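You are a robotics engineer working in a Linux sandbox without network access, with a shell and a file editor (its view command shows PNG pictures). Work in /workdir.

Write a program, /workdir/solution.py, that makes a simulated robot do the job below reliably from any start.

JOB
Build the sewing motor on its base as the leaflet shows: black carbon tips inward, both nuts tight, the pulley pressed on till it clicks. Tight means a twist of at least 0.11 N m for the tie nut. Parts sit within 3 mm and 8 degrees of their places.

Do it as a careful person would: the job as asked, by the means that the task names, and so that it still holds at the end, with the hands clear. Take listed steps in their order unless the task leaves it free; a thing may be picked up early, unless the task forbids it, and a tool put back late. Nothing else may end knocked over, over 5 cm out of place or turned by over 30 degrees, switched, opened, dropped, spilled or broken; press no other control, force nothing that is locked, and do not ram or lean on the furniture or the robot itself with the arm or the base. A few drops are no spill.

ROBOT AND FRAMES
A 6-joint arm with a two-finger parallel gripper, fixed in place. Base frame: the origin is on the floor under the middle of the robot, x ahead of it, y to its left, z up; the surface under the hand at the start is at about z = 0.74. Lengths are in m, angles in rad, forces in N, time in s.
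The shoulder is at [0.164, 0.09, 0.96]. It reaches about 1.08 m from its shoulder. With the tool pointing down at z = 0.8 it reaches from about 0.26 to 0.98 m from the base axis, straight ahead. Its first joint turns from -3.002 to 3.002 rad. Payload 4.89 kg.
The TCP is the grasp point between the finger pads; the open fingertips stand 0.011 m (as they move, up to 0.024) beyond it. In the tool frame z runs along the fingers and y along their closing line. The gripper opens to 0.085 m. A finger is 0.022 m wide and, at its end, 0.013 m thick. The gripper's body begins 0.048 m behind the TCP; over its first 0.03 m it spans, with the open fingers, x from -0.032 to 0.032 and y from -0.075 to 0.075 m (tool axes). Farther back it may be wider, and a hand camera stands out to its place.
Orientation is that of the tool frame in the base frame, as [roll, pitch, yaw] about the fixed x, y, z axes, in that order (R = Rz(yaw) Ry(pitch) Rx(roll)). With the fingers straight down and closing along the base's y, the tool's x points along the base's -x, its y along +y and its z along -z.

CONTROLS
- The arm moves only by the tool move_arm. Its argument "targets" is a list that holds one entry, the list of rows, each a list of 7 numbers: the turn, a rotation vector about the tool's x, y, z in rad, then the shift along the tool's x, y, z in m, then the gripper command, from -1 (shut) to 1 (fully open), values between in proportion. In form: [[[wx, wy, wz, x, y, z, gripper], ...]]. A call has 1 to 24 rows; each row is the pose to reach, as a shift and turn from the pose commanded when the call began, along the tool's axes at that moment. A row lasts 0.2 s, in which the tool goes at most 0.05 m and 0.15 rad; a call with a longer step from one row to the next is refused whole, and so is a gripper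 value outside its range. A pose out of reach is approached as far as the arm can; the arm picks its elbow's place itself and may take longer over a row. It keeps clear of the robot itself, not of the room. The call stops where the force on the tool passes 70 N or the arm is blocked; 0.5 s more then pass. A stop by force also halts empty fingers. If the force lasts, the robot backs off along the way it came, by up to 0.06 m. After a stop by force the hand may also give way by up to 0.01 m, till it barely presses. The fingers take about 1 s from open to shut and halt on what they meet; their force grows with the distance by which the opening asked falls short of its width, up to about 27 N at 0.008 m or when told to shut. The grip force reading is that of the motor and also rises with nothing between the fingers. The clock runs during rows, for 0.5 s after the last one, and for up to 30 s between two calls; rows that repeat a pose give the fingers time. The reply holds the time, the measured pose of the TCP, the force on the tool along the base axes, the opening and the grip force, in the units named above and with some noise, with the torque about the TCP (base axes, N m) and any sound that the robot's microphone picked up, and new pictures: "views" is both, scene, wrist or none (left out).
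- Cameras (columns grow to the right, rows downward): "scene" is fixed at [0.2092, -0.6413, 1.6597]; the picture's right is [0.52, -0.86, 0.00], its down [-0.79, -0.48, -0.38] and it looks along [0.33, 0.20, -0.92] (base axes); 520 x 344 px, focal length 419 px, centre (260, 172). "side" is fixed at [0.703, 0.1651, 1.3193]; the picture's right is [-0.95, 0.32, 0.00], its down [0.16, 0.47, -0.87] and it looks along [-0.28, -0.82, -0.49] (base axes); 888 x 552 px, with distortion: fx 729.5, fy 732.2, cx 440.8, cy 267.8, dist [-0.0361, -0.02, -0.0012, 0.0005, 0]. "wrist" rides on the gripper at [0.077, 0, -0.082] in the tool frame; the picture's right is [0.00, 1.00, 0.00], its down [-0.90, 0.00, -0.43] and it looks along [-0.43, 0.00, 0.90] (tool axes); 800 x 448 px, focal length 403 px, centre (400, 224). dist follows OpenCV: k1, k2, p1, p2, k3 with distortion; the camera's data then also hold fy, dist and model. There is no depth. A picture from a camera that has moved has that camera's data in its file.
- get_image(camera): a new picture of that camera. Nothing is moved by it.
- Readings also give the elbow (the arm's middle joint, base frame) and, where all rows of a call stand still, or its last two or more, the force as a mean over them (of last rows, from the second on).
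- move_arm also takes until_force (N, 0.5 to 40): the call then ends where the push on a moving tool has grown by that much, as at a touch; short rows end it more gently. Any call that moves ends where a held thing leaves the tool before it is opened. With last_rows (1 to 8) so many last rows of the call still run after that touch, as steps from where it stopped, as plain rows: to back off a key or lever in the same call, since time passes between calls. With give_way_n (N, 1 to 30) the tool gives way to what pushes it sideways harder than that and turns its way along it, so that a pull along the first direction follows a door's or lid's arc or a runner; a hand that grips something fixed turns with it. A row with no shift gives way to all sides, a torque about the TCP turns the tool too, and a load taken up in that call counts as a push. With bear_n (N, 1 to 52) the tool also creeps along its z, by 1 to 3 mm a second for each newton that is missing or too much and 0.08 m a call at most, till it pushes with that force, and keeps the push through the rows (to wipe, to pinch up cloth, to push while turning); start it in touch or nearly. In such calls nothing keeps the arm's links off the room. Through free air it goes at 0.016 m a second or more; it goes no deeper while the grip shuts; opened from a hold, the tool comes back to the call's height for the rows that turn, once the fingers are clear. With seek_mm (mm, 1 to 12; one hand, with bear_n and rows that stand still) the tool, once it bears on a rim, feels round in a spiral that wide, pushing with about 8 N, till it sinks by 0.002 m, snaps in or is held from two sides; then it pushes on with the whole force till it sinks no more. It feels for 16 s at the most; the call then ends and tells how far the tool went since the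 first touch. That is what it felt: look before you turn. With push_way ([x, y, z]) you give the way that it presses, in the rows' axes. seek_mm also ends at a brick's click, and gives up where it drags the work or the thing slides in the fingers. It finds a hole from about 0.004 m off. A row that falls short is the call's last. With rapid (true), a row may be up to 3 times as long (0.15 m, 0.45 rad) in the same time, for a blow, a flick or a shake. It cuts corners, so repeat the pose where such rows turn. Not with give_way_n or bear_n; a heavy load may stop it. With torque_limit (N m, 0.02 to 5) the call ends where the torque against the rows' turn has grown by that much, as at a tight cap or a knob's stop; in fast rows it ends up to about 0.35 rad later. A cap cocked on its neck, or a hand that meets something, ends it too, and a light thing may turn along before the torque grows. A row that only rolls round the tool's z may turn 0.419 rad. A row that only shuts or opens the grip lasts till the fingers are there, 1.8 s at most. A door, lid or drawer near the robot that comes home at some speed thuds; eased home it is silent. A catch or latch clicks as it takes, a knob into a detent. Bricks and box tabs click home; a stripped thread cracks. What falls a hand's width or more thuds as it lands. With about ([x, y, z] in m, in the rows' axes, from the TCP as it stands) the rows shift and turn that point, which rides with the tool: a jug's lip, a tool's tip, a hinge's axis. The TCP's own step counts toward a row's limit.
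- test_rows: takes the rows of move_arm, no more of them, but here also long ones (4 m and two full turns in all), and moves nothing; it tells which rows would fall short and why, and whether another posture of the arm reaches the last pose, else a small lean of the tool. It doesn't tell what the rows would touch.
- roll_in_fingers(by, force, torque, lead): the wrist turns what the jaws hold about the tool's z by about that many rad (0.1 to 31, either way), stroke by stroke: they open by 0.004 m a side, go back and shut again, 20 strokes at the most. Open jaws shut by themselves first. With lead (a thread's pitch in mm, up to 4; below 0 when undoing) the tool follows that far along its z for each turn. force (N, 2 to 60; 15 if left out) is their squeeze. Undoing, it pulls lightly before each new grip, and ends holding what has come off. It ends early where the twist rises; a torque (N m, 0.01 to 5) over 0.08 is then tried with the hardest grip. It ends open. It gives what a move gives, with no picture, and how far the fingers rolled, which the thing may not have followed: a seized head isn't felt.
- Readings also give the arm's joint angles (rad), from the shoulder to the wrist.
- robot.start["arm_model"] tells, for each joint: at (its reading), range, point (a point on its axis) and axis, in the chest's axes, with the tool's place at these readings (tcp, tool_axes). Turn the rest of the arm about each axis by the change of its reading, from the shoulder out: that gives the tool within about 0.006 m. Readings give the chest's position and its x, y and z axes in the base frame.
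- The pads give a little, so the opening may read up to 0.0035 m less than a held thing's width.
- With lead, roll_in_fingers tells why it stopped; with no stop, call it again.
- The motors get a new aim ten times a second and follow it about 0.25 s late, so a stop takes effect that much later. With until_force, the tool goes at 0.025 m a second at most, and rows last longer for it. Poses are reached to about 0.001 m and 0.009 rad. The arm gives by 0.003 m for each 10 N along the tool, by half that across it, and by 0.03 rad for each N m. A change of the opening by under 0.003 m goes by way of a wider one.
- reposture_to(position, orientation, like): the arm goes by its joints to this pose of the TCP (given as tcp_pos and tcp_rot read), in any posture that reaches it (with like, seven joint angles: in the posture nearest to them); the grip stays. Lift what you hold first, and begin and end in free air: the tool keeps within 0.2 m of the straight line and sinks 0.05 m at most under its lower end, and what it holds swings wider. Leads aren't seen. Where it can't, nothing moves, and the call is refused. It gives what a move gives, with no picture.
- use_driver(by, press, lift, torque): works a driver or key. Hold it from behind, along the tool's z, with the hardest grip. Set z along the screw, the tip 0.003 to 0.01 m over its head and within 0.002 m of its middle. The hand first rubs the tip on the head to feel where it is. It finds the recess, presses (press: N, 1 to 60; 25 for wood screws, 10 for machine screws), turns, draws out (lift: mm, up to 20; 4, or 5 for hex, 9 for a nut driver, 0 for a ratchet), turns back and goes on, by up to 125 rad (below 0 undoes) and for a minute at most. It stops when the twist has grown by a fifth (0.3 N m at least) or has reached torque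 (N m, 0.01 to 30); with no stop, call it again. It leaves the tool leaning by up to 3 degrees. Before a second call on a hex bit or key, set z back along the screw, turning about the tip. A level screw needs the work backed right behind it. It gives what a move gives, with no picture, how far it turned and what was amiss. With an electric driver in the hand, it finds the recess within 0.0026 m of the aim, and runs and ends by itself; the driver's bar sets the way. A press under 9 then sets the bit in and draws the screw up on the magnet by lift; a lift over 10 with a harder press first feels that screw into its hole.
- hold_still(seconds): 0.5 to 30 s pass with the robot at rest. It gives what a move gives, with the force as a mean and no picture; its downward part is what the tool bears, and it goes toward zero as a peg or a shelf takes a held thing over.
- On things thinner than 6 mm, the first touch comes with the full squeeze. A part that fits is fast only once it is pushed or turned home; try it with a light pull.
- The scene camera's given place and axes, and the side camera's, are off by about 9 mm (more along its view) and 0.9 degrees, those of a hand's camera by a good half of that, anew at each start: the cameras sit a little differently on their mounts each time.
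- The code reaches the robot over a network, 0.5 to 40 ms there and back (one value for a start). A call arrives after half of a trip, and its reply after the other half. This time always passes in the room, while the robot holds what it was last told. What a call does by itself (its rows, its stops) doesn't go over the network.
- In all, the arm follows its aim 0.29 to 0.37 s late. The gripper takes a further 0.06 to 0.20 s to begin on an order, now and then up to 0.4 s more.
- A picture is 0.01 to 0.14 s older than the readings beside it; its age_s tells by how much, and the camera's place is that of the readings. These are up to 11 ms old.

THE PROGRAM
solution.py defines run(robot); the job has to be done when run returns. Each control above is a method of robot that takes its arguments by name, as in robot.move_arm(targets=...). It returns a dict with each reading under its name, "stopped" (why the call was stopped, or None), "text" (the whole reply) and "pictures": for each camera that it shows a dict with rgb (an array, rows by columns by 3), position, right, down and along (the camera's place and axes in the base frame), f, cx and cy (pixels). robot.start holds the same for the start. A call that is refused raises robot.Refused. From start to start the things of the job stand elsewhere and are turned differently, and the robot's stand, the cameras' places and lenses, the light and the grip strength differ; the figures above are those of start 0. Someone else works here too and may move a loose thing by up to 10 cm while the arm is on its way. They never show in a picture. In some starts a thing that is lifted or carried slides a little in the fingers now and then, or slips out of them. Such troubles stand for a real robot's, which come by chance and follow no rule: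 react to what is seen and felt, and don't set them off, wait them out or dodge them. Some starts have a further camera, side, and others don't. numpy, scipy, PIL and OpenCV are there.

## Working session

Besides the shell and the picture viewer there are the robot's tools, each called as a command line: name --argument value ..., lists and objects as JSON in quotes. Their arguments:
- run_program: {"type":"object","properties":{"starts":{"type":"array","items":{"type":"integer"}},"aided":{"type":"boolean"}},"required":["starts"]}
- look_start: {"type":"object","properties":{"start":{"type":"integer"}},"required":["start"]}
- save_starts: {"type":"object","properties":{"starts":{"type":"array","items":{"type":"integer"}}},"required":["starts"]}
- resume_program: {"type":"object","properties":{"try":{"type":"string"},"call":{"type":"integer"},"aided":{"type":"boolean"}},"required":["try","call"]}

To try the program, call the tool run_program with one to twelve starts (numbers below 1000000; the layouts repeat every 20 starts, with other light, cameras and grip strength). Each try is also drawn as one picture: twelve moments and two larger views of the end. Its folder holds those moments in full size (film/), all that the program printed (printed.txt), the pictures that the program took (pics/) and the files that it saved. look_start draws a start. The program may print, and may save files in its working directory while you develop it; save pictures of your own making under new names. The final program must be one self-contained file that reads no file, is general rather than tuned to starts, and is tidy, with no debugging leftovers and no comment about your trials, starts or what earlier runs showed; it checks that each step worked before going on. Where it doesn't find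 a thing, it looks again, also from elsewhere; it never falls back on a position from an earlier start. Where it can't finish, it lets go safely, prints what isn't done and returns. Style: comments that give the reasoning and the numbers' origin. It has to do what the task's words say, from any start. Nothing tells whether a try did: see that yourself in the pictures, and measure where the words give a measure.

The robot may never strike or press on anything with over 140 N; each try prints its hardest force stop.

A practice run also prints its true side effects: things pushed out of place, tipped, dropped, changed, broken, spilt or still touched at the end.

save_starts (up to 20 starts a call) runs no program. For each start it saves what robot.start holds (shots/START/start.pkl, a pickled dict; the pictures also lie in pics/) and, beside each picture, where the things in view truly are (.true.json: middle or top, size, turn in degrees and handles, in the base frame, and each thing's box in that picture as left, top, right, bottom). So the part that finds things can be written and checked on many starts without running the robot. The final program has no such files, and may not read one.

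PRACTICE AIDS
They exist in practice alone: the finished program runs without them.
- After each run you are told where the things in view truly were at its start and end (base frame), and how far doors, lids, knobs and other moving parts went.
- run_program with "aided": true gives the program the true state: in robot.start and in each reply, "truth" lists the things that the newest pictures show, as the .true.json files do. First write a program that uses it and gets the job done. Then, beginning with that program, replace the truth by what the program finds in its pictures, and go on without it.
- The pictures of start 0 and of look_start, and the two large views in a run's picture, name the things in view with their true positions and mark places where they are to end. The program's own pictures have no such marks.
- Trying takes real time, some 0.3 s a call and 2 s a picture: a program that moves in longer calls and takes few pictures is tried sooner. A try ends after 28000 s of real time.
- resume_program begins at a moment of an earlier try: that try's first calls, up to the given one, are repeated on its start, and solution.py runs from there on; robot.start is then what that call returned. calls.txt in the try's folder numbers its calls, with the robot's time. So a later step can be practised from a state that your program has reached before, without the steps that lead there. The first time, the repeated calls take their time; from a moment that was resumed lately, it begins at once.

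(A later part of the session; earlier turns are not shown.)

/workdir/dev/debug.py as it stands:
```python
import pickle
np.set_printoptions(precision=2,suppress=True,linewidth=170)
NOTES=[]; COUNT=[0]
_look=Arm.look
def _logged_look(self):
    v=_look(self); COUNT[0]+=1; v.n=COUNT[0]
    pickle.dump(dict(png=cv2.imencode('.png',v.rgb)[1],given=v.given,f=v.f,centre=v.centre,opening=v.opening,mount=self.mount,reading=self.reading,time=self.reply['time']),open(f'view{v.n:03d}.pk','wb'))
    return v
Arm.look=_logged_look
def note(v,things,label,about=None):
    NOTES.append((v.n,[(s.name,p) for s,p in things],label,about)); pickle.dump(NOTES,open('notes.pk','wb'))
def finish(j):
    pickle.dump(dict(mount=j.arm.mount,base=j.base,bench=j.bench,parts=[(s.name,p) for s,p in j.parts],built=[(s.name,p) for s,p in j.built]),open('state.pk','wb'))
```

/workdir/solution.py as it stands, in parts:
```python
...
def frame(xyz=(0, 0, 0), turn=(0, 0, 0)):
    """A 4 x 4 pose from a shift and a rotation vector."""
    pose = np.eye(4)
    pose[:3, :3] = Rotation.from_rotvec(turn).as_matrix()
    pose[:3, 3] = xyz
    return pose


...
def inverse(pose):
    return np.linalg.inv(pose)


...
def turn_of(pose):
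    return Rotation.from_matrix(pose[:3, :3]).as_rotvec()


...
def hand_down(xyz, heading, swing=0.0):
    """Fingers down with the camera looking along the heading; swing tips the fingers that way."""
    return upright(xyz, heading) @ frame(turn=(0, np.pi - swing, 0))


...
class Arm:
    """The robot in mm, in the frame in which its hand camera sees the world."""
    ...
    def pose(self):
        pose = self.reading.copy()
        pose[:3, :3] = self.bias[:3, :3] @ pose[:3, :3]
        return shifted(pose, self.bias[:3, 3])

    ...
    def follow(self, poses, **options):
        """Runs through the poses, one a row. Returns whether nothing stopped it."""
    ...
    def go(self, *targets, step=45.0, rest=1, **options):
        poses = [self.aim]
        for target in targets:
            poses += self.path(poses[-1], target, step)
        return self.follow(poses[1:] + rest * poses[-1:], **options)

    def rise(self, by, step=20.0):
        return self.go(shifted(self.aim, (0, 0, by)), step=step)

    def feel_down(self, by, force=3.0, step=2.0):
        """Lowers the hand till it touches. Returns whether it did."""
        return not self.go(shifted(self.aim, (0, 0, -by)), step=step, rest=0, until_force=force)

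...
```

run_program --starts '[0,1,2,4]'

```text
start 0: the program ran to its end; ended at 543 s after 322 calls; force stops 0; side effects: none; picture: runs/008_start0/film.png
truly, at the start (base frame, m): motor base middle [0.647, -0.435, 0.798], turned -122.0 degrees; carbon brush middle [0.446, -0.455, 0.758], turned -135.0 degrees; carbon brush middle [0.413, -0.489, 0.758], turned -135.0 degrees; field ring middle [0.548, -0.576, 0.761], turned 45.0 degrees; armature middle [0.485, -0.64, 0.799], turned 45.0 degrees; motor fan middle [0.488, -0.517, 0.752], turned 45.0 degrees; motor shell middle [0.425, -0.701, 0.78], turned -135.0 degrees; end cover middle [0.424, -0.588, 0.756], turned 45.0 degrees; tie nut middle [0.359, -0.544, 0.754], turned 45.0 degrees; tie nut middle [0.317, -0.587, 0.754], turned 45.0 degrees; belt pulley middle [0.358, -0.649, 0.754], turned 45.0 degrees; motor parts tray middle [0.437, -0.586, 0.754], turned -135.0 degrees
truly, at the end (base frame, m): motor base middle [0.647, -0.435, 0.798], turned -122.0 degrees; carbon brush middle [0.634, -0.427, 0.773], turned 57.0 degrees; carbon brush middle [0.662, -0.438, 0.776], turned -117.0 degrees; field ring middle [0.647, -0.435, 0.804], turned -116.0 degrees; armature middle [0.646, -0.435, 0.814], turned 42.0 degrees; motor fan middle [0.646, -0.436, 0.829], turned 42.0 degrees; motor shell middle [0.431, -0.705, 0.78], turned -131.0 degrees; end cover middle [0.647, -0.435, 0.842], turned -122.0 degrees; tie nut middle [0.667, -0.403, 0.857], turned 45.0 degrees; tie nut middle [0.626, -0.467, 0.857], turned 44.0 degrees; belt pulley middle [0.646, -0.435, 0.864], turned 46.0 degrees; leaflet middle [0.796, -0.646, 0.873], turned -123.0 degrees; motor parts tray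 middle [0.437, -0.586, 0.754], turned -135.0 degrees; yellow t-shirt middle [0.994, -0.359, 0.777]
 -7.87  -1.3  139.98] 0.22
end cover opts [23.4, 23.2]
 refit [-0.16 -0.04 -0.  ] 0.0 0.7
 touch False width 17.2 26.7 f [-0.1  0.4  0.2]
 gripped [0.05 0.08 0.  ] [-0.   0.  -0.4] 0.68
 in hand [-0.17  0.08  0.56] [ 0.48  0.73 -2.66]
  lifted same 0.88 w 17.2 
  hover same 0.67 w 17.2 
  base now [-0.18  0.17 -0.  ] 0.9 0.66
  centred [-0.14  0.19 40.24]
  touch True at [ 0.09  0.57 91.74] f [0.1 0.7 0.1]
  pressed [ 0.12  0.71 91.74] f [-0.5  0.3  1.1] []
  seated same 0.43 w 17.2 SLID?
  open 27.7 [-0.2 -0.1 -0.2]
  left [ 0.47  0.51 91.06] [-6.69 -2.32  3.46] 0.72
tie nut opts [23.4, 22.9]
 refit [-0.11  0.15 -0.  ] 0.0 0.64
 touch False width 17.7 26.7 f [ 0.   0.2 -0.4]
 gripped [-0.21  0.09 -0.  ] [ 0. -0. -0.] 0.49
 in hand [-0.45  0.09 -0.38] [-1.71  1.12  3.11]
  lifted same 0.66 w 17.7 
  hover same 0.79 w 17.7 
  base now [ 0.07  0.21 -0.  ] 1.5 0.73
  centred [ 0.16 -0.05 19.18]
  touch True at [ 38.52  -0.34 108.28] f [ 0.9 -0.8  0.7]
  pressed [ 38.52  -0.34 108.28] f [-0.3 -0.2  0.4] []
  seated same 0.63 w 17.7 
  open 28.7 [ 0.4 -0.1  0.2]
  left [38.87  0.27 96.9 ] [17.16 38.22  1.17] 0.34
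tie nut opts [23.7, 23.1]
 refit [-0.02 -0.04 -0.  ] -0.0 0.66
 touch False width 17.6 26.6 f [-0.4  0.5  0.2]
 gripped [-0.14  0.05 -0.  ] [ 0. -0. -0.] 0.56
 in hand [-0.14  0.05 -0.41] [-2.59  1.49  2.81]
  lifted same 0.72 w 17.6 
  hover same 0.69 w 17.6 
  base now [ 0.42 -0.25 -0.  ] -7.1 0.68
  centred [ 0.15  0.03 19.5 ]
  touch True at [-38.02  -0.08 108.4 ] f [-0.2  0.9 -0.5]
  pressed [-37.97  -0.13 108.4 ] f [0.8 0.1 0.5] []
  seated same 0.6 w 17.6 
  open 28.6 [-0.1  0.  -0.4]
  left [-35.66   1.2  101.87] [  64.63 -141.38    0.21] 0.39
base [ 646.45 -435.31  739.95] -2.132553790417635 0.6850057861831854
shaft [-1.79  0.87 31.35] tip [ -7.66  -0.33 138.18] 0.29
belt pulley opts [23.7, 23.2]
 refit [-0.06  0.22 -0.  ] 0.001 0.6
 touch False width 21.8 26.0 f [ 0.3  0.8 -0.4]
 gripped [-0.04  0.14  0.  ] [-0.  0. -0.] 0.65
 in hand [-0.65  0.14 -0.42] [ 3.33 -0.02 -1.19]
  lifted same 0.95 w 21.8 
  hover same 0.87 w 21.8 
  base now [-0.13 -0.07 -0.  ] 2.0 0.73
  centred [-0.1  -0.11 17.29]
  touch True at [  0.05   0.22 115.49] f [ 0.  -0.1 -1.3]
  pressed [  0.11   0.49 115.49] f [-0.2 -0.2  0.9] []
  seated same 0.82 w 21.8 
  open 31.9 [ 0.1 -0.4 -0.1]
  left [  0.73  -0.19 115.67] [  9.68 -33.03  -0.09] 0.83
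base [ 646.3  -435.18  739.95] -2.131841357000698 0.6879970520202234
shaft [-1.83  0.84 30.22] tip [ -9.4    0.27 136.95] 0.23

start 1: the program ran to its end; ended at 565 s after 339 calls; force stops 0; side effects: none; picture: runs/008_start1/film.png
truly, at the start (base frame, m): motor base middle [0.625, -0.426, 0.798], turned -155.0 degrees; carbon brush middle [0.45, -0.463, 0.758], turned -134.0 degrees; carbon brush middle [0.417, -0.498, 0.758], turned -134.0 degrees; field ring middle [0.553, -0.583, 0.761], turned 46.0 degrees; armature middle [0.491, -0.648, 0.799], turned 46.0 degrees; motor fan middle [0.493, -0.525, 0.752], turned 46.0 degrees; motor shell middle [0.432, -0.709, 0.78], turned -134.0 degrees; end cover middle [0.43, -0.596, 0.756], turned 46.0 degrees; tie nut middle [0.364, -0.553, 0.754], turned 46.0 degrees; tie nut middle [0.322, -0.597, 0.754], turned 46.0 degrees; belt pulley middle [0.364, -0.658, 0.754], turned 46.0 degrees; motor parts tray middle [0.442, -0.594, 0.754], turned -134.0 degrees
truly, at the end (base frame, m): motor base middle [0.624, -0.426, 0.798], turned -155.0 degrees; carbon brush middle [0.631, -0.441, 0.777], turned -155.0 degrees; carbon brush middle [0.622, -0.418, 0.774], turned 30.0 degrees; field ring middle [0.587, -0.368, 0.763], turned -103.0 degrees; armature middle [0.589, -0.371, 0.773], turned 66.0 degrees; motor fan middle [0.628, -0.437, 0.794], turned 3.0 degrees; motor shell middle [0.623, -0.543, 0.78], turned 154.0 degrees; end cover middle [0.433, -0.592, 0.756], turned 49.0 degrees; tie nut middle [0.359, -0.541, 0.755], turned 18.0 degrees; tie nut middle [0.59, -0.442, 0.857], turned 45.0 degrees; belt pulley middle [0.62, -0.411, 0.79], turned 23.0 degrees; motor parts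 tray middle [0.442, -0.594, 0.754], turned -134.0 degrees; leaflet middle [0.702, -0.729, 0.873], turned -136.0 degrees; yellow t-shirt middle [0.994, -0.359, 0.777]
ripped [-0.1  -0.25  0.  ] [ 0.   -0.   -0.02] 0.5
 in hand [-0.51 -0.25  0.2 ] [-3.2  -1.14  2.69]
  lifted same 0.86 w 56.0 
  hover same 0.85 w 56.0 
  base now [0.06 3.57 0.  ] 1.0 0.55
  centred [  0.18   0.75 104.33]
  touch True at [ 0.43  1.36 62.13] f [ 0.  -0.9 -0.5]
  pressed [ 0.42  1.75 61.73] f [0.3 0.  1. ] []
  seated same 0.86 w 56.0 
  open 65.8 [ 0.5 -0.1 -0.6]
  left [ 0.77  0.13 63.03] [11.71 -5.18 -0.19] 0.15
base [ 624.38 -425.48  739.88] -2.7039522747273264 0.6329046601224719
shaft [ 4.04  0.27 44.86] tip [ -2.37   0.14 151.67] 0.15
end cover opts [23.1, 23.5]
 refit [-0.01 -0.48 -0.  ] -0.002 0.8
 touch False width 17.3 43.9 f [ 0.   0.1 -0.2]
 gripped [ 0.1  -0.18  0.  ] [ 0.    0.   -0.72] 0.72
 in hand [ 0.17 -0.18  0.46] [ 0.91  0.18 -0.67]
  lifted same 0.95 w 17.3 
  hover same 0.1 w 0.1 SLID?
  LOST end cover
tie nut opts [23.4, 23.4]
 refit [-0.17  0.02  0.  ] -0.0 0.64
 touch False width 17.7 43.1 f [ 0.9  0.  -0.3]
 gripped [ 0.17 -0.13 -0.  ] [ 0.  0. -0.] 0.54
 in hand [-0.01 -0.13 -0.2 ] [1.43 3.44 6.2 ]
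  lifted same 0.82 w 17.7 
  hover same 0.61 w 17.7 
  base now [ 0.1  -0.45 -0.  ] 1.5 0.64
  centred [ 0.44 -0.1  19.46]
  touch True at [ 38.39  -0.13 108.16] f [ 0.1  0.2 -0.2]
  pressed [ 38.46  -0.06 108.16] f [ 0.1 -0.1  0. ] []
  seated same 0.57 w 17.7 
  open 28.6 [-0.7  0.1 -0.2]
  left [ 39.55   0.96 111.29] [94.81 77.95 -0.47] 0.44
tie nut opts [23.2, 23.7]
 refit [0.09 0.1  0.  ] -0.001 0.62
 touch False width 17.7 43.4 f [ 1.   0.8 -0.3]
 gripped [-0.13 -0.15  0.  ] [ 0. -0. -0.] 0.53
 in hand [-0.6  -0.15  0.26] [-5.19  0.3   5.09]
  lifted same 0.85 w 17.7 
  hover same 0.0 w 0.1 SLID?
  LOST tie nut
base [ 624.17 -425.48  739.88] -2.703141130984346 0.6185036090281196
shaft [ 4.09  0.23 45.72] tip [ -2.25  -0.67 152.53] 0.15
belt pulley opts [23.1, 23.7]
 refit [-0.26 -0.04  0.  ] -0.001 0.63
 touch False width 21.9 44.5 f [ 0.  -0.4  0.3]
 gripped [ 0.01 -0.23  0.  ] [ 0. -0.  0.] 0.6
 in hand [-0.08 -0.23 -0.17] [-5.06  0.44  8.34]
  lifted same 0.73 w 21.9 
  hover same 0.74 w 21.9 
  base now [ 0.7  -0.49  0.  ] 1.4 0.69
  centred [-1.82 -0.35 18.09]
  touch False at [ -1.65   0.02 106.69] f [ 0.3 -0.5 -0.5]
  pressed [ -1.51  -0.16 103.59] f [ 0.4  0.2 -0.1] []
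  seated same 0.7 w 21.9 
  open 31.6 [ 0.4  0.4 -0.4]
  left [ -0.29  -0.42 105.69] [  2.86 -15.09   0.09] 0.2
base [ 624.21 -425.55  739.88] -2.7053041809545757 0.6115417993014554
shaft [ 4.08  0.05 44.13] tip [ -2.44  -0.65 150.93] 0.15

start 2: the program ran to its end; ended at 882 s after 357 calls; force stops 0; side effects: none; picture: runs/008_start2/film.png
truly, at the start (base frame, m): motor base middle [0.586, -0.401, 0.798], turned -133.0 degrees; carbon brush middle [0.445, -0.46, 0.758], turned -135.0 degrees; carbon brush middle [0.412, -0.494, 0.758], turned -135.0 degrees; field ring middle [0.546, -0.581, 0.761], turned 45.0 degrees; armature middle [0.482, -0.645, 0.799], turned 45.0 degrees; motor fan middle [0.486, -0.522, 0.752], turned 45.0 degrees; motor shell middle [0.422, -0.705, 0.78], turned -135.0 degrees; end cover middle [0.422, -0.592, 0.756], turned 45.0 degrees; tie nut middle [0.357, -0.548, 0.754], turned 45.0 degrees; tie nut middle [0.315, -0.59, 0.754], turned 45.0 degrees; belt pulley middle [0.356, -0.653, 0.754], turned 45.0 degrees; motor parts tray middle [0.435, -0.59, 0.754], turned -135.0 degrees
truly, at the end (base frame, m): motor base middle [0.586, -0.401, 0.798], turned -133.0 degrees; carbon brush middle [0.573, -0.395, 0.777], turned 48.0 degrees; carbon brush middle [0.597, -0.411, 0.773], turned -133.0 degrees; field ring middle [0.586, -0.401, 0.804], turned -136.0 degrees; armature middle [0.586, -0.401, 0.815], turned 45.0 degrees; motor fan middle [0.586, -0.401, 0.83], turned 46.0 degrees; motor shell middle [0.586, -0.401, 0.804], turned -132.0 degrees; end cover middle [0.586, -0.401, 0.846], turned -134.0 degrees; tie nut middle [0.612, -0.373, 0.857], turned -59.0 degrees; tie nut middle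 [0.561, -0.429, 0.852], turned -162.0 degrees; belt pulley middle [0.586, -0.402, 0.865], turned 46.0 degrees; motor parts tray middle [0.435, -0.59, 0.754], turned -135.0 degrees; leaflet middle [0.719, -0.681, 0.873], turned -132.0 degrees; yellow t-shirt middle [0.994, -0.359, 0.777]
e [ 586.15 -400.38  739.05] -2.3181917156699825 0.6769534210382363
shaft [ 1.21  0.01 30.19] tip [ -5.9   -0.42 136.95] 0.31
belt pulley opts [23.5, 23.3]
 refit [ 0.44 -0.17  0.  ] -0.001 0.63
 touch False width 21.9 40.4 f [-1.  -0.6  0.4]
 gripped [-0.05  0.08  0.  ] [-0. -0. -0.] 0.58
 in hand [ 0.07  0.08 -0.22] [-1.16 -4.08 -0.4 ]
  lifted same 0.95 w 21.9 
  hover same 0.89 w 21.9 
  base now [-0.53 -0.07  0.  ] -0.2 0.72
  centred [ 0.59  0.06 18.37]
  touch True at [  0.64  -0.57 116.47] f [0.2 0.7 0.6]
  pressed [  0.78  -0.58 116.47] f [ 1.1 -0.3  0.7] []
  seated same 0.8 w 21.9 
PRESS 10 [  1.24  -0.49 116.6 ] time: 861.2 ; tcp_pos: [0.5851, -0.4013, 0.8888] ; tcp_rot: [3.14, -0.001, 0.824] ; wrist_force: [0.3, -0.5, 0.9] ; moment: [-0.04, -0.03, -0.02] ; grip_width: 0.0219 ; finger_force: 39.9 ; joint angles: [-0.857, 0.515, 0.0, 1.59, 2.105, 1.569, 1.459] ; elbow: [0.1968, -0.1565, 1.3315] ; joints allow a turn about the tool's z of: [1.571, -4.363] ; chest position: [-0.0002, 0.0, 0.9599] ; chest axes: [[1.0, 0.0, 0.0], [0.0, 1.0, 0.0], [0.0, 0.0, 1.0]] ; stopped in row 8: the force on the tool changed by as much as was asked; the commanded pose now lies on the row's line, as far along as the tool got
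PRESS 20 [  1.31   0.2  116.1 ] time: 863.7 ; tcp_pos: [0.5854, -0.4018, 0.8883] ; tcp_rot: [3.136, -0.004, 0.825] ; wrist_force: [-1.9, 2.6, 16.7] ; moment: [0.07, 0.05, 0.08] ; grip_width: 0.0219 ; finger_force: 40.0 ; joint angles: [-0.859, 0.517, 0.0, 1.59, 2.11, 1.567, 1.457] ; elbow: [0.1968, -0.1565, 1.3315] ; joints allow a turn about the tool's z of: [1.571, -4.363] ; chest position: [-0.0005, 0.0002, 0.9599] ; chest axes: [[1.0, 0.0, 0.0004], [0.0, 1.0, -0.0003], [-0.0004, 0.0003, 1.0]] ; heard: snap
PRESS 30 [  1.44   0.38 112.  ] time: 866.1 ; tcp_pos: [0.5855, -0.4019, 0.8842] ; tcp_rot: [3.135, 0.0, 0.824] ; wrist_force: [-4.3, 1.5, 25.2] ; moment: [0.12, 0.1, -0.03] ; grip_width: 0.0216 ; finger_force: 39.5 ; joint angles: [-0.857, 0.522, 0.0, 1.593, 2.122, 1.569, 1.461] ; elbow: [0.2049, -0.1581, 1.3285] ; joints allow a turn about the tool's z of: [1.571, -4.363] ; chest position: [-0.0007, 0.0003, 0.9599] ; chest axes: [[1.0, 0.0, 0.0006], [0.0, 1.0, -0.0004], [-0.0006, 0.0004, 1.0]]
  pressed same 0.11 w 21.6 SLID?
  open 32.2 [ 0.4  0.  -0.1]
  left [  0.11  -0.04 119.58] [ 25.05 -73.69   0.38] 0.58
base [ 586.29 -400.2   739.05] -2.316720722531731 0.6866971471381041
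shaft [ 1.21  0.01 31.88] tip [ -5.59  -0.83 138.66] 0.2

start 4: the program ran to its end; ended at 936 s after 366 calls; force stops 0; side effects: none; picture: runs/008_start4/film.png
truly, at the start (base frame, m): motor base middle [0.589, -0.428, 0.798], turned -132.0 degrees; carbon brush middle [0.438, -0.453, 0.758], turned -135.0 degrees; carbon brush middle [0.404, -0.487, 0.758], turned -135.0 degrees; field ring middle [0.538, -0.575, 0.761], turned 45.0 degrees; armature middle [0.474, -0.639, 0.799], turned 45.0 degrees; motor fan middle [0.479, -0.516, 0.752], turned 45.0 degrees; motor shell middle [0.414, -0.699, 0.78], turned -135.0 degrees; end cover middle [0.414, -0.585, 0.756], turned 45.0 degrees; tie nut middle [0.349, -0.541, 0.754], turned 45.0 degrees; tie nut middle [0.307, -0.584, 0.754], turned 45.0 degrees; belt pulley middle [0.348, -0.646, 0.754], turned 45.0 degrees
truly, at the end (base frame, m): motor base middle [0.589, -0.428, 0.798], turned -132.0 degrees; carbon brush middle [0.578, -0.418, 0.773], turned 47.0 degrees; carbon brush middle [0.6, -0.438, 0.773], turned -133.0 degrees; field ring middle [0.588, -0.428, 0.804], turned -129.0 degrees; armature middle [0.589, -0.429, 0.816], turned 47.0 degrees; motor fan middle [0.588, -0.429, 0.831], turned 48.0 degrees; motor shell middle [0.589, -0.429, 0.804], turned -135.0 degrees; end cover middle [0.588, -0.429, 0.847], turned -132.0 degrees; tie nut middle [0.614, -0.4, 0.858], turned -2.0 degrees; tie nut middle [0.563, -0.456, 0.852], turned -115.0 degrees; belt pulley middle [0.588, -0.43, 0.866], turned 46.0 degrees; motor parts tray middle [0.427, -0.584, 0.754], turned -135.0 degrees; leaflet middle [0.711, -0.718, 0.873], turned -134.0 degrees; yellow t-shirt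 middle [0.994, -0.359, 0.777]
ers rolled: 2.793 ; strokes: 2 ; stopped: the grip shut on nothing
  open 28.5 [-0.5  0.3 -0.1]
  left [-37.69   0.58 102.82] [37.88 24.48 -0.02] 0.41
base [ 588.55 -428.24  739.72] -2.3116775864454735 0.7298947440504708
shaft [-0.76 -0.03 26.16] tip [  1.66   0.57 133.13] 0.27
belt pulley opts [23.6, 23.3]
 refit [-0.06  0.15  0.  ] -0.0 0.64
 touch False width 22.0 41.9 f [-0.3  0.7  1. ]
 gripped [ 0.26 -0.07  0.  ] [0. 0. 0.] 0.59
 in hand [ 0.42 -0.07  0.07] [ 0.69 -0.42 -2.65]
  lifted same 0.97 w 22.0 
  hover same 0.85 w 22.0 
  base now [-0.05 -0.    0.  ] 0.6 0.75
  centred [ 2.47  0.72 17.29]
  touch True at [  1.77   0.64 124.99] f [-1.   0.6 -0.6]
  pressed [  2.04   0.56 122.19] f [0.2 0.7 0.1] []
  seated same 0.87 w 22.0 
PRESS 10 [  1.92   0.38 117.1 ] time: 914.4 ; tcp_pos: [0.5879, -0.4295, 0.8896] ; tcp_rot: [3.14, -0.002, 0.832] ; wrist_force: [-1.0, 1.4, 5.4] ; moment: [0.08, -0.02, -0.01] ; grip_width: 0.022 ; finger_force: 41.7 ; joint angles: [-0.883, 0.555, 0.0, 1.52, 2.077, 1.569, 1.428] ; elbow: [0.2081, -0.1692, 1.321] ; joints allow a turn about the tool's z of: [1.571, -4.363] ; chest position: [-0.0001, 0.0, 0.96] ; chest axes: [[1.0, 0.0, 0.0001], [0.0, 1.0, -0.0001], [-0.0001, 0.0001, 1.0]]
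PRESS 20 [  2.43   0.85 115.9 ] time: 916.9 ; tcp_pos: [0.5879, -0.4301, 0.8884] ; tcp_rot: [3.138, 0.0, 0.832] ; wrist_force: [-1.6, 3.6, 20.7] ; moment: [0.16, 0.1, 0.01] ; grip_width: 0.022 ; finger_force: 41.1 ; joint angles: [-0.881, 0.559, 0.0, 1.522, 2.082, 1.571, 1.428] ; elbow: [0.2081, -0.1692, 1.321] ; joints allow a turn about the tool's z of: [1.571, -4.363] ; chest position: [-0.0004, 0.0003, 0.96] ; chest axes: [[1.0, 0.0, 0.0005], [0.0, 1.0, -0.0004], [-0.0005, 0.0004, 1.0]]
PRESS 30 [  2.43   0.99 108.8 ] time: 919.4 ; tcp_pos: [0.588, -0.4302, 0.8813] ; tcp_rot: [3.138, 0.0, 0.831] ; wrist_force: [-2.8, 4.2, 26.0] ; moment: [0.16, 0.15, -0.04] ; grip_width: 0.0216 ; finger_force: 41.6 ; joint angles: [-0.881, 0.567, 0.0, 1.527, 2.096, 1.571, 1.429] ; elbow: [0.2105, -0.1735, 1.3199] ; joints allow a turn about the tool's z of: [1.571, -4.363] ; chest position: [-0.0005, 0.0003, 0.96] ; chest axes: [[1.0, 0.0, 0.0006], [0.0, 1.0, -0.0005], [-0.0006, 0.0005, 1.0]] ; heard: snap
  pressed same 0.14 w 21.6 SLID?
  open 32.5 [ 0.1 -0.3 -0.1]
  left [  1.11   0.81 119.94] [ -6.04 -33.13   0.49] 0.61
base [ 588.53 -428.42  739.72] -2.3130062723504174 0.7153067207815011
shaft [-0.76 -0.03 26.16] tip [  1.66   0.57 133.13] 0.0
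```

```bash
cd /workdir && for s in 0 1 2 4; do echo "=== $s"; grep -E "opts|touch (True|False) at|LOST|SLID|left" runs/008_start$s/printed.txt | sed -E 's/ +/ /g; s/ opts.*//; s/ f \[.*//' | awk '/^[a-z]/{printf "\n%s:",$0;next}{printf "%s;",$0}'; echo; done; grep ROLL runs/008_start{2,4}/printed.txt | sed -E 's/tcp_pos.*wrist_force/force/; s/joint angles.*chest axes: \[\[[^;]*;//' | cut -c1-420
```

```text
=== 0

carbon brush: touch True at [ 0.29 14.9 28.5 ]; left [-1.26 14.18 28.96] [-17.35 -52.17 8.21] 0.35;
carbon brush: touch True at [ 0.32 -15.77 28.53]; left [ -2.91 -15.07 31.38] [ -26.39 -112.04 30.09] 0.41;
field ring: touch True at [ 0.22 -0.19 52.34]; seated same 0.27 w 43.5 SLID?; left [-2.58 0.2 48.07] [ -0.69 34.95 -22.21] 0.54;
armature: touch True at [ 0.1 -0.28 28.7 ]; seated same 0.42 w 5.5 SLID?; left [-1.94 0.5 34.71] [ 11.73 -33.75 -0.82] 0.55;
motor fan: hover same 0.45 w 13.6 SLID?; touch True at [-0.04 -0.44 82.7 ]; seated same 0.31 w 13.6 SLID?; left [-0.62 -0.11 84.43] [-1.39 0.38 -0.11] 0.67;
motor shell: hover same 0.05 w 0.1 SLID?; LOST motor shell;
end cover: touch True at [ 0.09 0.57 91.74]; seated same 0.43 w 17.2 SLID?; left [ 0.47 0.51 91.06] [-6.69 -2.32 3.46] 0.72;
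tie nut: touch True at [ 38.52 -0.34 108.28]; left [38.87 0.27 96.9 ] [17.16 38.22 1.17] 0.34;
tie nut: touch True at [-38.02 -0.08 108.4 ]; left [-35.66 1.2 101.87] [ 64.63 -141.38 0.21] 0.39;
belt pulley: touch True at [ 0.05 0.22 115.49]; left [ 0.73 -0.19 115.67] [ 9.68 -33.03 -0.09] 0.83;
=== 1

carbon brush: touch True at [ 0.39 15.26 26.49]; left [ 1.02 14.77 27.74] [-54.54 -30.79 55.5 ] 0.29;
carbon brush: touch True at [ -0.51 -15.02 33.29]; left [ -0.59 -16.33 34.04] [ 73.51 -108.17 -91.28] 0.27;
field ring: hover same 0.44 w 43.8 SLID?; touch True at [-0.17 -0.42 53.85]; seated same 0.43 w 43.8 SLID?; left [-0.89 0.4 49.45] [ -2.14 -19.6 -31.56] 0.45;
armature: touch True at [-0.19 -0.26 52.2 ]; left [ 4.94 0.94 46.4 ] [ -4.03 -66.93 0.66] 0.58;
motor fan: hover same 0.34 w 12.7 SLID?; touch False at [-0.5 -0.13 74.19]; seated same 0.37 w 12.7 SLID?; left [-0.26 -1.09 74.37] [ 0.88 -2.63 -0.04] 0.15;
motor shell: touch True at [ 0.43 1.36 62.13]; left [ 0.77 0.13 63.03] [11.71 -5.18 -0.19] 0.15;
end cover: hover same 0.1 w 0.1 SLID?; LOST end cover;
tie nut: touch True at [ 38.39 -0.13 108.16]; left [ 39.55 0.96 111.29] [94.81 77.95 -0.47] 0.44;
tie nut: hover same 0.0 w 0.1 SLID?; LOST tie nut;
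belt pulley: touch False at [ -1.65 0.02 106.69]; left [ -0.29 -0.42 105.69] [ 2.86 -15.09 0.09] 0.2;
=== 2

carbon brush: touch True at [ 0.89 15.82 20.37]; left [-1.93 14.01 24.37] [-53.89 24.89 4.87] 0.64;
carbon brush: touch True at [ -0.44 -14.93 28.35]; left [ -0.62 -14.25 27.31] [-58.69 31.98 8.22] 0.5;
field ring: touch True at [ 0.33 0.75 52.8 ]; left [-1.11 1.53 48.71] [26.02 6.6 39.42] 0.52;
armature: touch True at [-0.09 0.04 23.9 ]; left [ 1.19 -0.34 29.72] [ -5.5 -70.26 -0.69] 0.64;
motor fan: touch True at [-0.43 -0.38 82.5 ]; seated same 0.39 w 14.2 SLID?; left [ 0.65 0.46 84.74] [-6.89 0.18 -0.22] 0.67;
motor shell: touch True at [ 0.13 -0.67 41.49]; left [-1.92 -0.32 41.06] [-22.98 9.36 -0.1 ] 0.28;
end cover: touch True at [ 0.23 -0.31 107.59]; left [ 0.9 -0.56 102.46] [ 26.05 -134.29 -8.36] 0.41;
tie nut: touch True at [ 37.18 0.18 114.29]; left [ 39.46 -0.18 100.92] [-83.44 -21.05 0.23] 0.63;
tie nut: touch True at [-37.71 0.2 109.48]; left [-37.89 0.13 107.29] [-7.06 1.94 -0.43] 0.78;
belt pulley: touch True at [ 0.64 -0.57 116.47]; pressed same 0.11 w 21.6 SLID?; left [ 0.11 -0.04 119.58] [ 25.05 -73.69 0.38] 0.58;
=== 4

carbon brush: touch True at [-0.98 15.09 28.36]; left [-3.75 14.79 34.36] [-49.65 48.01 -7.5 ] 0.46;
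carbon brush: touch True at [ -0.42 -15.79 20.64]; seated same 0.35 w 12.7 SLID?; left [ -2.73 -14.07 25.42] [-50.71 7.95 31.1 ] 0.65;
field ring: touch True at [ 0.21 0.55 52.61]; seated same 0.28 w 44.0 SLID?; left [-0.4 0.07 49.8 ] [ -1.53 -15.75 -85.33] 0.47;
armature: touch True at [ 0.75 -0.7 24.12]; left [-1.34 -0.09 26.83] [-0.88 8.31 -0.38] 0.55;
motor fan: touch True at [ 0.61 -0.45 81.93]; seated same 0.35 w 14.1 SLID?; left [ 1. -0.62 84.39] [-1.83 0.41 -0.22] 0.73;
motor shell: touch True at [-0.11 0.56 29.41]; left [ 0.01 0.68 30.02] [-1.18 -1.56 0.15] 0.84;
end cover: touch True at [ 0.43 0.86 110.01]; left [ 0.4 0.07 107.1 ] [ -5.55 -159.11 -0.48] 0.38;
tie nut: touch True at [ 37.82 0.05 108.49]; left [ 38.22 -0.27 102.76] [-13.07 2.07 -0.1 ] 0.77;
tie nut: touch True at [-38.1 0.43 109.7 ]; left [-37.69 0.58 102.82] [37.88 24.48 -0.02] 0.41;
belt pulley: touch True at [ 1.77 0.64 124.99]; pressed same 0.14 w 21.6 SLID?; left [ 1.11 0.81 119.94] [ -6.04 -33.13 0.49] 0.61;
runs/008_start2/printed.txt:ROLL [ 36.63  -1.17 109.33] -1.7500374242899552 None | time: 482.9 ; force: [0.3, -0.5, 0.1] ; mean force: [0.04, -0.04, 0.14] ; moment: [-0.02, -0.01, -0.03] ; grip_width: 0.0276 ; finger_force: 0.0 ;  fingers rolled: 12.008 ; strokes: 5
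runs/008_start2/printed.txt:ROLL [ 37.59  -2.15 107.47] -1.1862956545186116 None | time: 532.8 ; force: [-0.9, 0.3, -0.3] ; mean force: [0.11, 0.22, 0.08] ; moment: [-0.01, 0.0, 0.02] ; grip_width: 0.0276 ; finger_force: 0.1 ;  fingers rolled: 12.008 ; strokes: 6
runs/008_start2/printed.txt:ROLL [ 38.19   0.1  105.39] -0.6181500973291288 None | time: 584.4 ; force: [-1.3, -1.1, 0.3] ; mean force: [-0.1, -0.05, 0.23] ; moment: [-0.01, 0.0, -0.04] ; grip_width: 0.0276 ; finger_force: 0.0 ;  fingers rolled: 12.008 ; strokes: 6
runs/008_start2/printed.txt:ROLL [ 37.16  -1.77 105.03] -1.53371436363043 the twist at the wrist rose to the torque asked for | time: 610.5 ; force: [0.4, 0.6, 0.4] ; mean force: [0.14, 0.04, 0.16] ; moment: [-0.01, 0.02, 0.02] ; grip_width: 0.0264 ; finger_force: 0.1 ;  fingers rolled: 4.747 ; strokes: 4 ; stopped: the twist at the wrist rose to the torque asked for
runs/008_start2/printed.txt:ROLL [-37.73  -1.23 114.01] -1.7541377151967417 None | time: 703.7 ; force: [0.3, 0.3, 0.3] ; mean force: [0.19, -0.12, 0.0] ; moment: [-0.02, 0.03, 0.02] ; grip_width: 0.0279 ; finger_force: 0.1 ;  fingers rolled: 12.008 ; strokes: 5
runs/008_start2/printed.txt:ROLL [-37.1   -1.69 114.18] -1.1956270709386394 None | time: 769.0 ; force: [-0.3, -1.1, -0.4] ; mean force: [0.5, 0.09, 0.21] ; moment: [-0.03, 0.02, -0.03] ; grip_width: 0.0276 ; finger_force: 0.0 ;  fingers rolled: 12.008 ; strokes: 6
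runs/008_start2/printed.txt:ROLL [-37.86  -0.33 116.86] -0.49835154374253393 the grip shut on nothing | time: 796.9 ; force: [0.3, -0.9, 0.4] ; mean force: [-0.07, 0.34, 1.73] ; moment: [0.01, -0.03, 0.02] ; grip_width: 0.0 ; finger_force: 31.7 ;  fingers rolled: 2.461 ; strokes: 3 ; stopped: the grip shut on nothing
runs/008_start4/printed.txt:ROLL [ 38.12  -0.11 106.55] -1.7373931499342556 None | time: 507.9 ; force: [-0.1, -0.8, -0.2] ; mean force: [-0.09, 0.09, -0.14] ; moment: [-0.02, 0.0, -0.03] ; grip_width: 0.0277 ; finger_force: 0.1 ;  fingers rolled: 12.008 ; strokes: 5
runs/008_start4/printed.txt:ROLL [ 38.07   0.05 105.38] -1.1676420814208688 None | time: 559.5 ; force: [-0.2, 0.1, 0.2] ; mean force: [0.06, -0.02, 0.0] ; moment: [0.01, -0.01, 0.06] ; grip_width: 0.0277 ; finger_force: 0.1 ;  fingers rolled: 12.008 ; strokes: 6
runs/008_start4/printed.txt:ROLL [ 37.55  -0.01 103.85] -0.6014271935921987 None | time: 611.1 ; force: [-0.5, 1.0, 1.2] ; mean force: [-0.12, 0.09, -0.02] ; moment: [0.02, -0.02, -0.01] ; grip_width: 0.0277 ; finger_force: 0.1 ;  fingers rolled: 12.008 ; strokes: 6
runs/008_start4/printed.txt:ROLL [ 37.89   0.12 103.72] -0.7492060436992779 the twist at the wrist rose to the torque asked for | time: 638.1 ; force: [-0.3, -0.4, -0.4] ; mean force: [0.08, -0.03, 0.22] ; moment: [-0.02, 0.02, 0.03] ; grip_width: 0.0277 ; finger_force: 0.1 ;  fingers rolled: 3.805 ; strokes: 4 ; stopped: the twist at the wrist rose to the torque asked for
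runs/008_start4/printed.txt:ROLL [-37.44  -0.75 111.22] -1.7547798395629186 None | time: 728.4 ; force: [0.6, 0.0, -0.2] ; mean force: [-0.13, 0.16, 0.24] ; moment: [0.01, -0.01, -0.01] ; grip_width: 0.0266 ; finger_force: 0.0 ;  fingers rolled: 12.008 ; strokes: 5
runs/008_start4/printed.txt:ROLL [-38.67  -0.64 113.31] -1.1863455031244767 None | time: 779.6 ; force: [-1.2, -1.0, -1.0] ; mean force: [0.02, -0.15, 0.36] ; moment: [0.01, -0.02, -0.01] ; grip_width: 0.0275 ; finger_force: 0.0 ;  fingers rolled: 12.008 ; strokes: 6
runs/008_start4/printed.txt:ROLL [-37.67  -0.67 115.48] -0.6218884564550682 None | time: 830.6 ; force: [0.3, -0.1, 0.0] ; mean force: [0.0, -0.03, -0.11] ; moment: [0.01, 0.02, 0.0] ; grip_width: 0.0263 ; finger_force: 0.0 ;  fingers rolled: 12.008 ; strokes: 6
runs/008_start4/printed.txt:ROLL [-37.9   -0.55 118.36] -0.264996549037207 the grip shut on nothing | time: 850.1 ; force: [-0.6, 0.0, 2.2] ; moment: [0.04, -0.05, -0.02] ; grip_width: 0.0004 ; finger_force: 34.0 ;  fingers rolled: 2.793 ; strokes: 2 ; stopped: the grip shut on nothing
```

```bash
cd /workdir && grep -h centred runs/008_start*/printed.txt | awk '{printf "%s ", $0} END{print ""}' | sed 's/centred//g; s/  */ /g'; cat > dev/x2.py <<'E'
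def run(robot):
    a=Arm(robot); rng=np.random.default_rng(0); f=open('log.txt','w'); L=[]
    def rec(tag):
        e=inverse(a.aim)@a.pose; L.append((tag,a.aim.copy(),a.pose.copy())); print(tag,e[:3,3],turn_of(e)*1000,file=f)
    for k in range(10):
        T=hand_down((500+rng.uniform(-30,30),-400+rng.uniform(-30,30),960),rng.uniform(-2.3,0.8))
        a.go(T,rest=2); rec('\narrive')
        for n in range(2):
            goal=a.aim; a.follow([goal@frame((1.7,1.7,0))]*3+[goal]*2); rec('nudged')
        goal=a.aim; a.follow([goal@frame((0,0,0),(0.016,0.016,0.016))]*3+[goal]*2); rec('turned')
        for n in range(3):
            a.feel_down(8); rec('down  ')
        a.follow([a.aim]*2); rec('rest  ')
        a.rise(-8,2); rec('plain ')
    pickle.dump(L,open('L.pk','wb'))
E
cat dev/src/[1-5]*.py dev/debug.py dev/x2.py > solution.py
```

```text
 [ 0.27 -0.08 18.8 ] [ 0.2 0.31 19.13] [-0.34 -0.15 10.94] [-0.92 -0.31 64. ] [ 0.15 -0.55 50.6 ] [-0.14 0.19 40.24] [ 0.16 -0.05 19.18] [ 0.15 0.03 19.5 ] [-0.1 -0.11 17.29] [-0.1 0.19 18.19] [ 0.37 0.22 19.79] [-0.67 -0.08 10.55] [ 0.2 0.11 64.3 ] [-1.34 -0.29 51.49] [ 0.18 0.75 104.33] [ 0.44 -0.1 19.46] [-1.82 -0.35 18.09] [ 0.32 0.5 18.87] [-0.04 0.1 18.75] [-0.78 1.35 11.6 ] [-0. -0.32 64. ] [-0.12 0.11 50.3 ] [ 0.57 0.29 103.29] [-0.01 0.01 41.49] [-0.05 -0.13 20.49] [ 0.3 0.41 19.88] [ 0.59 0.06 18.37] [ 0.46 0.24 18.86] [-0.33 -0.22 18.44] [ 0.19 -0.01 10.71] [ 0.01 0.11 64.62] [ 0.78 0.11 51.83] [ -0.43 -0.28 103.41] [ 0.25 0.2 41.01] [-0.25 0.16 21.39] [-0.13 1.21 19. ] [ 2.47 0.72 17.29] 
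```

run_program --starts '[2]'

```text
start 2: the program ran to its end; ended at 159 s after 90 calls; force stops 0; side effects: none; picture: runs/009_start2/film.png
truly, at the start (base frame, m): motor base middle [0.586, -0.401, 0.798], turned -133.0 degrees; carbon brush middle [0.445, -0.46, 0.758], turned -135.0 degrees; carbon brush middle [0.412, -0.494, 0.758], turned -135.0 degrees; field ring middle [0.546, -0.581, 0.761], turned 45.0 degrees; armature middle [0.482, -0.645, 0.799], turned 45.0 degrees; motor fan middle [0.486, -0.522, 0.752], turned 45.0 degrees; motor shell middle [0.422, -0.705, 0.78], turned -135.0 degrees; end cover middle [0.422, -0.592, 0.756], turned 45.0 degrees; tie nut middle [0.357, -0.548, 0.754], turned 45.0 degrees; tie nut middle [0.315, -0.59, 0.754], turned 45.0 degrees; belt pulley middle [0.356, -0.653, 0.754], turned 45.0 degrees; motor parts tray middle [0.435, -0.59, 0.754], turned -135.0 degrees
truly, at the end (base frame, m): motor base middle [0.586, -0.401, 0.798], turned -133.0 degrees; carbon brush middle [0.445, -0.46, 0.758], turned -135.0 degrees; carbon brush middle [0.412, -0.494, 0.758], turned -135.0 degrees; field ring middle [0.546, -0.581, 0.761], turned 45.0 degrees; armature middle [0.482, -0.645, 0.799], turned 45.0 degrees; motor fan middle [0.486, -0.522, 0.752], turned 45.0 degrees; motor shell middle [0.422, -0.705, 0.78], turned -135.0 degrees; end cover middle [0.422, -0.592, 0.756], turned 45.0 degrees; tie nut middle [0.357, -0.548, 0.754], turned 45.0 degrees; tie nut middle [0.315, -0.59, 0.754], turned 45.0 degrees; belt pulley middle [0.356, -0.653, 0.754], turned 45.0 degrees; motor parts tray middle [0.435, -0.59, 0.754], turned -135.0 degrees; leaflet middle [0.719, -0.681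, 0.873], turned -132.0 degrees
```

```bash
cd /workdir && cat runs/009_start2/log.txt
```

```text
arrive [ 1.14  0.41 -1.  ] [0.41 0.   1.61]
nudged [1.14 0.41 0.  ] [ 0.41 -0.   -0.39]
nudged [0.18 0.95 0.2 ] [ 0.41 -0.   -0.39]
turned [-0.13  0.31 -0.7 ] [ 0.41 -2.    1.61]
down   [0.01 0.34 0.3 ] [ 0.41 -2.    1.61]
down   [ 0.02 -0.88 -0.2 ] [ 0.41 -2.    1.61]
down   [ 0.04 -1.02  0.4 ] [ 0.41 -2.    1.61]
rest   [-0.01 -1.1   0.4 ] [ 0.41 -2.    1.61]
plain  [ 0.02 -0.88  0.1 ] [ 0.41 -2.    1.61]

arrive [-0.74 -0.54 -0.8 ] [1.59 5.   2.95]
nudged [-0.96 -0.56  0.2 ] [0.4  5.   2.95]
nudged [0.3  0.06 0.1 ] [0.4  5.   2.95]
turned [ 0.35 -0.02  0.  ] [1.59 5.   2.95]
down   [ 0.19 -0.35 -0.  ] [1.59 5.   2.95]
down   [ 0.19 -0.35 -0.6 ] [0.4  5.   2.95]
down   [-0.4   0.47 -0.3 ] [1.59 5.   2.95]
rest   [-0.4   0.47 -0.5 ] [1.59 5.   2.95]
plain  [-0.84 -0.37 -0.4 ] [1.59 5.   2.95]

arrive [0.17 0.77 0.1 ] [1.59 0.   0.83]
nudged [0.17 0.77 0.  ] [1.59 0.   0.83]
nudged [-0.6  -0.15 -0.4 ] [-0.59 -0.    0.83]
turned [-0.4  -0.05 -0.2 ] [1.59 0.   0.83]
down   [-0.6  -0.15  0.1 ] [1.59 0.   0.83]
down   [-0.34  0.04  0.3 ] [1.59 0.   0.83]
down   [-0.45  0.23  0.  ] [1.59 0.   0.83]
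rest   [-0.45  0.23 -0.2 ] [1.59 0.   0.83]
plain  [-0.26 -0.02 -0.4 ] [1.59 0.   0.83]

arrive [ 0.11 -0.1   0.2 ] [ 1.59 -2.   -1.92]
nudged [0.23 0.19 0.2 ] [ 1.59 -2.   -1.92]
nudged [0.31 0.12 0.2 ] [ 1.59 -2.   -1.92]
turned [-0.    0.53  0.2 ] [ 0.41 -2.   -1.92]
down   [-0.01  0.67 -0.2 ] [ 0.41 -2.   -1.92]
down   [-0.46 -0.14 -0.7 ] [ 0.41 -2.   -1.92]
down   [0.34 0.76 0.2 ] [ 0.41 -2.   -1.92]
rest   [0.34 0.76 0.  ] [ 0.41 -2.   -1.92]
plain  [ 0.35  0.48 -0.2 ] [ 0.41 -2.   -1.92]

arrive [-0.15  0.19 -0.2 ] [-0.59 -0.    0.52]
nudged [-0.29 -0.8  -0.2 ] [-0.59 -0.    0.52]
nudged [-0.28 -0.51 -0.4 ] [-0.59 -0.    0.52]
turned [-0.56 -0.19 -0.3 ] [-0.6   2.    2.53]
down   [ 0.54 -0.24 -0.5 ] [-0.6   2.    2.53]
down   [-0.42  0.9   0.3 ] [-0.6   2.    2.53]
down   [0.26 0.48 0.  ] [-0.6   2.    2.53]
rest   [ 0.36  0.47 -0.1 ] [-0.6   2.    2.53]
plain  [ 0.13 -0.42 -0.2 ] [-0.6   2.    2.53]

arrive [-0.23  0.3  -0.5 ] [ 3.6   3.   -1.88]
nudged [-0.11  0.46 -0.4 ] [ 1.6   4.   -3.88]
nudged [-0.66 -0.13 -0.2 ] [ 1.6   4.   -3.88]
turned [-0.72 -0.21  0.3 ] [1.59 4.   0.12]
down   [-0.52 -0.11  0.5 ] [1.59 4.   0.12]
down   [-0.36 -0.22 -0.5 ] [1.59 4.   0.12]
down   [-0.3  -0.14 -1.  ] [1.59 4.   0.12]
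rest   [-0.3  -0.14 -1.  ] [1.59 4.   0.12]
plain  [-0.68  0.01 -0.3 ] [1.59 4.   0.12]

arrive [ 0.   -0.23 -0.6 ] [ 3.59  2.   -0.62]
nudged [ 0.04 -0.01  0.2 ] [ 3.59  2.   -0.62]
nudged [-0.66  0.89  0.2 ] [ 3.6   2.   -2.62]
turned [ 1.14  0.79 -0.3 ] [5.59 1.01 2.38]
down   [ 0.08  1.21 -0.4 ] [5.59 1.01 2.38]
down   [ 0.24 -0.41  0.3 ] [5.59 1.01 2.38]
down   [0.08 0.21 0.  ] [5.59 1.01 2.38]
rest   [ 0.1   0.07 -0.2 ] [5.59 1.01 2.38]
plain  [ 0.08  0.21 -0.3 ] [5.59 1.01 2.38]

arrive [-0.07  0.61  0.7 ] [-0.4  -2.    4.88]
nudged [-0.29  0.57 -0.3 ] [-0.4  -2.    4.88]
nudged [-0.29  0.57  0.4 ] [-0.4  -2.    4.88]
turned [-0.12  0.1  -1.1 ] [-0.4  -2.    4.88]
down   [ 0.04 -0.05  0.1 ] [-0.4  -2.    4.88]
down   [-0.3  -0.16 -0.5 ] [-0.4  -2.    4.88]
down   [-0.3  -0.16  0.5 ] [-0.4  -2.    4.88]
rest   [-0.27 -0.06  0.4 ] [-0.4  -2.    4.88]
plain  [-0.18 -0.09  0.1 ] [-0.4  -2.    4.88]

arrive [-0.4   0.71  0.6 ] [0.41 0.   2.76]
nudged [-0.4   0.71  0.6 ] [0.41 0.   2.76]
nudged [ 0.31  0.15 -0.3 ] [0.41 0.   2.76]
turned [ 0.17  0.43 -0.2 ] [0.41 0.   2.76]
down   [-1.03  0.07  0.5 ] [0.41 0.   2.76]
down   [-0.82 -0.29  0.  ] [0.41 0.   2.76]
down   [-0.18  0.5   0.  ] [0.41 0.   2.76]
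rest   [-0.18  0.5  -0.2 ] [0.41 0.   2.76]
plain  [-0.11  0.43 -0.3 ] [0.41 0.   2.76]

arrive [ 0.23 -0.1  -0.2 ] [-3.59  2.   -0.98]
nudged [-0.1  0.2 -1.2] [-3.59  2.   -0.98]
nudged [ 0.28  1.13 -0.4 ] [-3.59  2.   -0.98]
turned [-0.21 -0.18 -0.2 ] [ 0.59  2.   -0.98]
down   [-0.22  0.13 -0.4 ] [ 0.59  2.   -0.98]
down   [-0.03  0.08 -0.2 ] [ 0.59  2.   -0.98]
down   [-0.3  -0.15  0.1 ] [ 0.59  2.   -0.98]
rest   [-0.28 -0.06  0.2 ] [ 0.59  2.   -0.98]
plain  [-0.59 -0.07 -0.5 ] [ 0.59  2.   -0.98]
```

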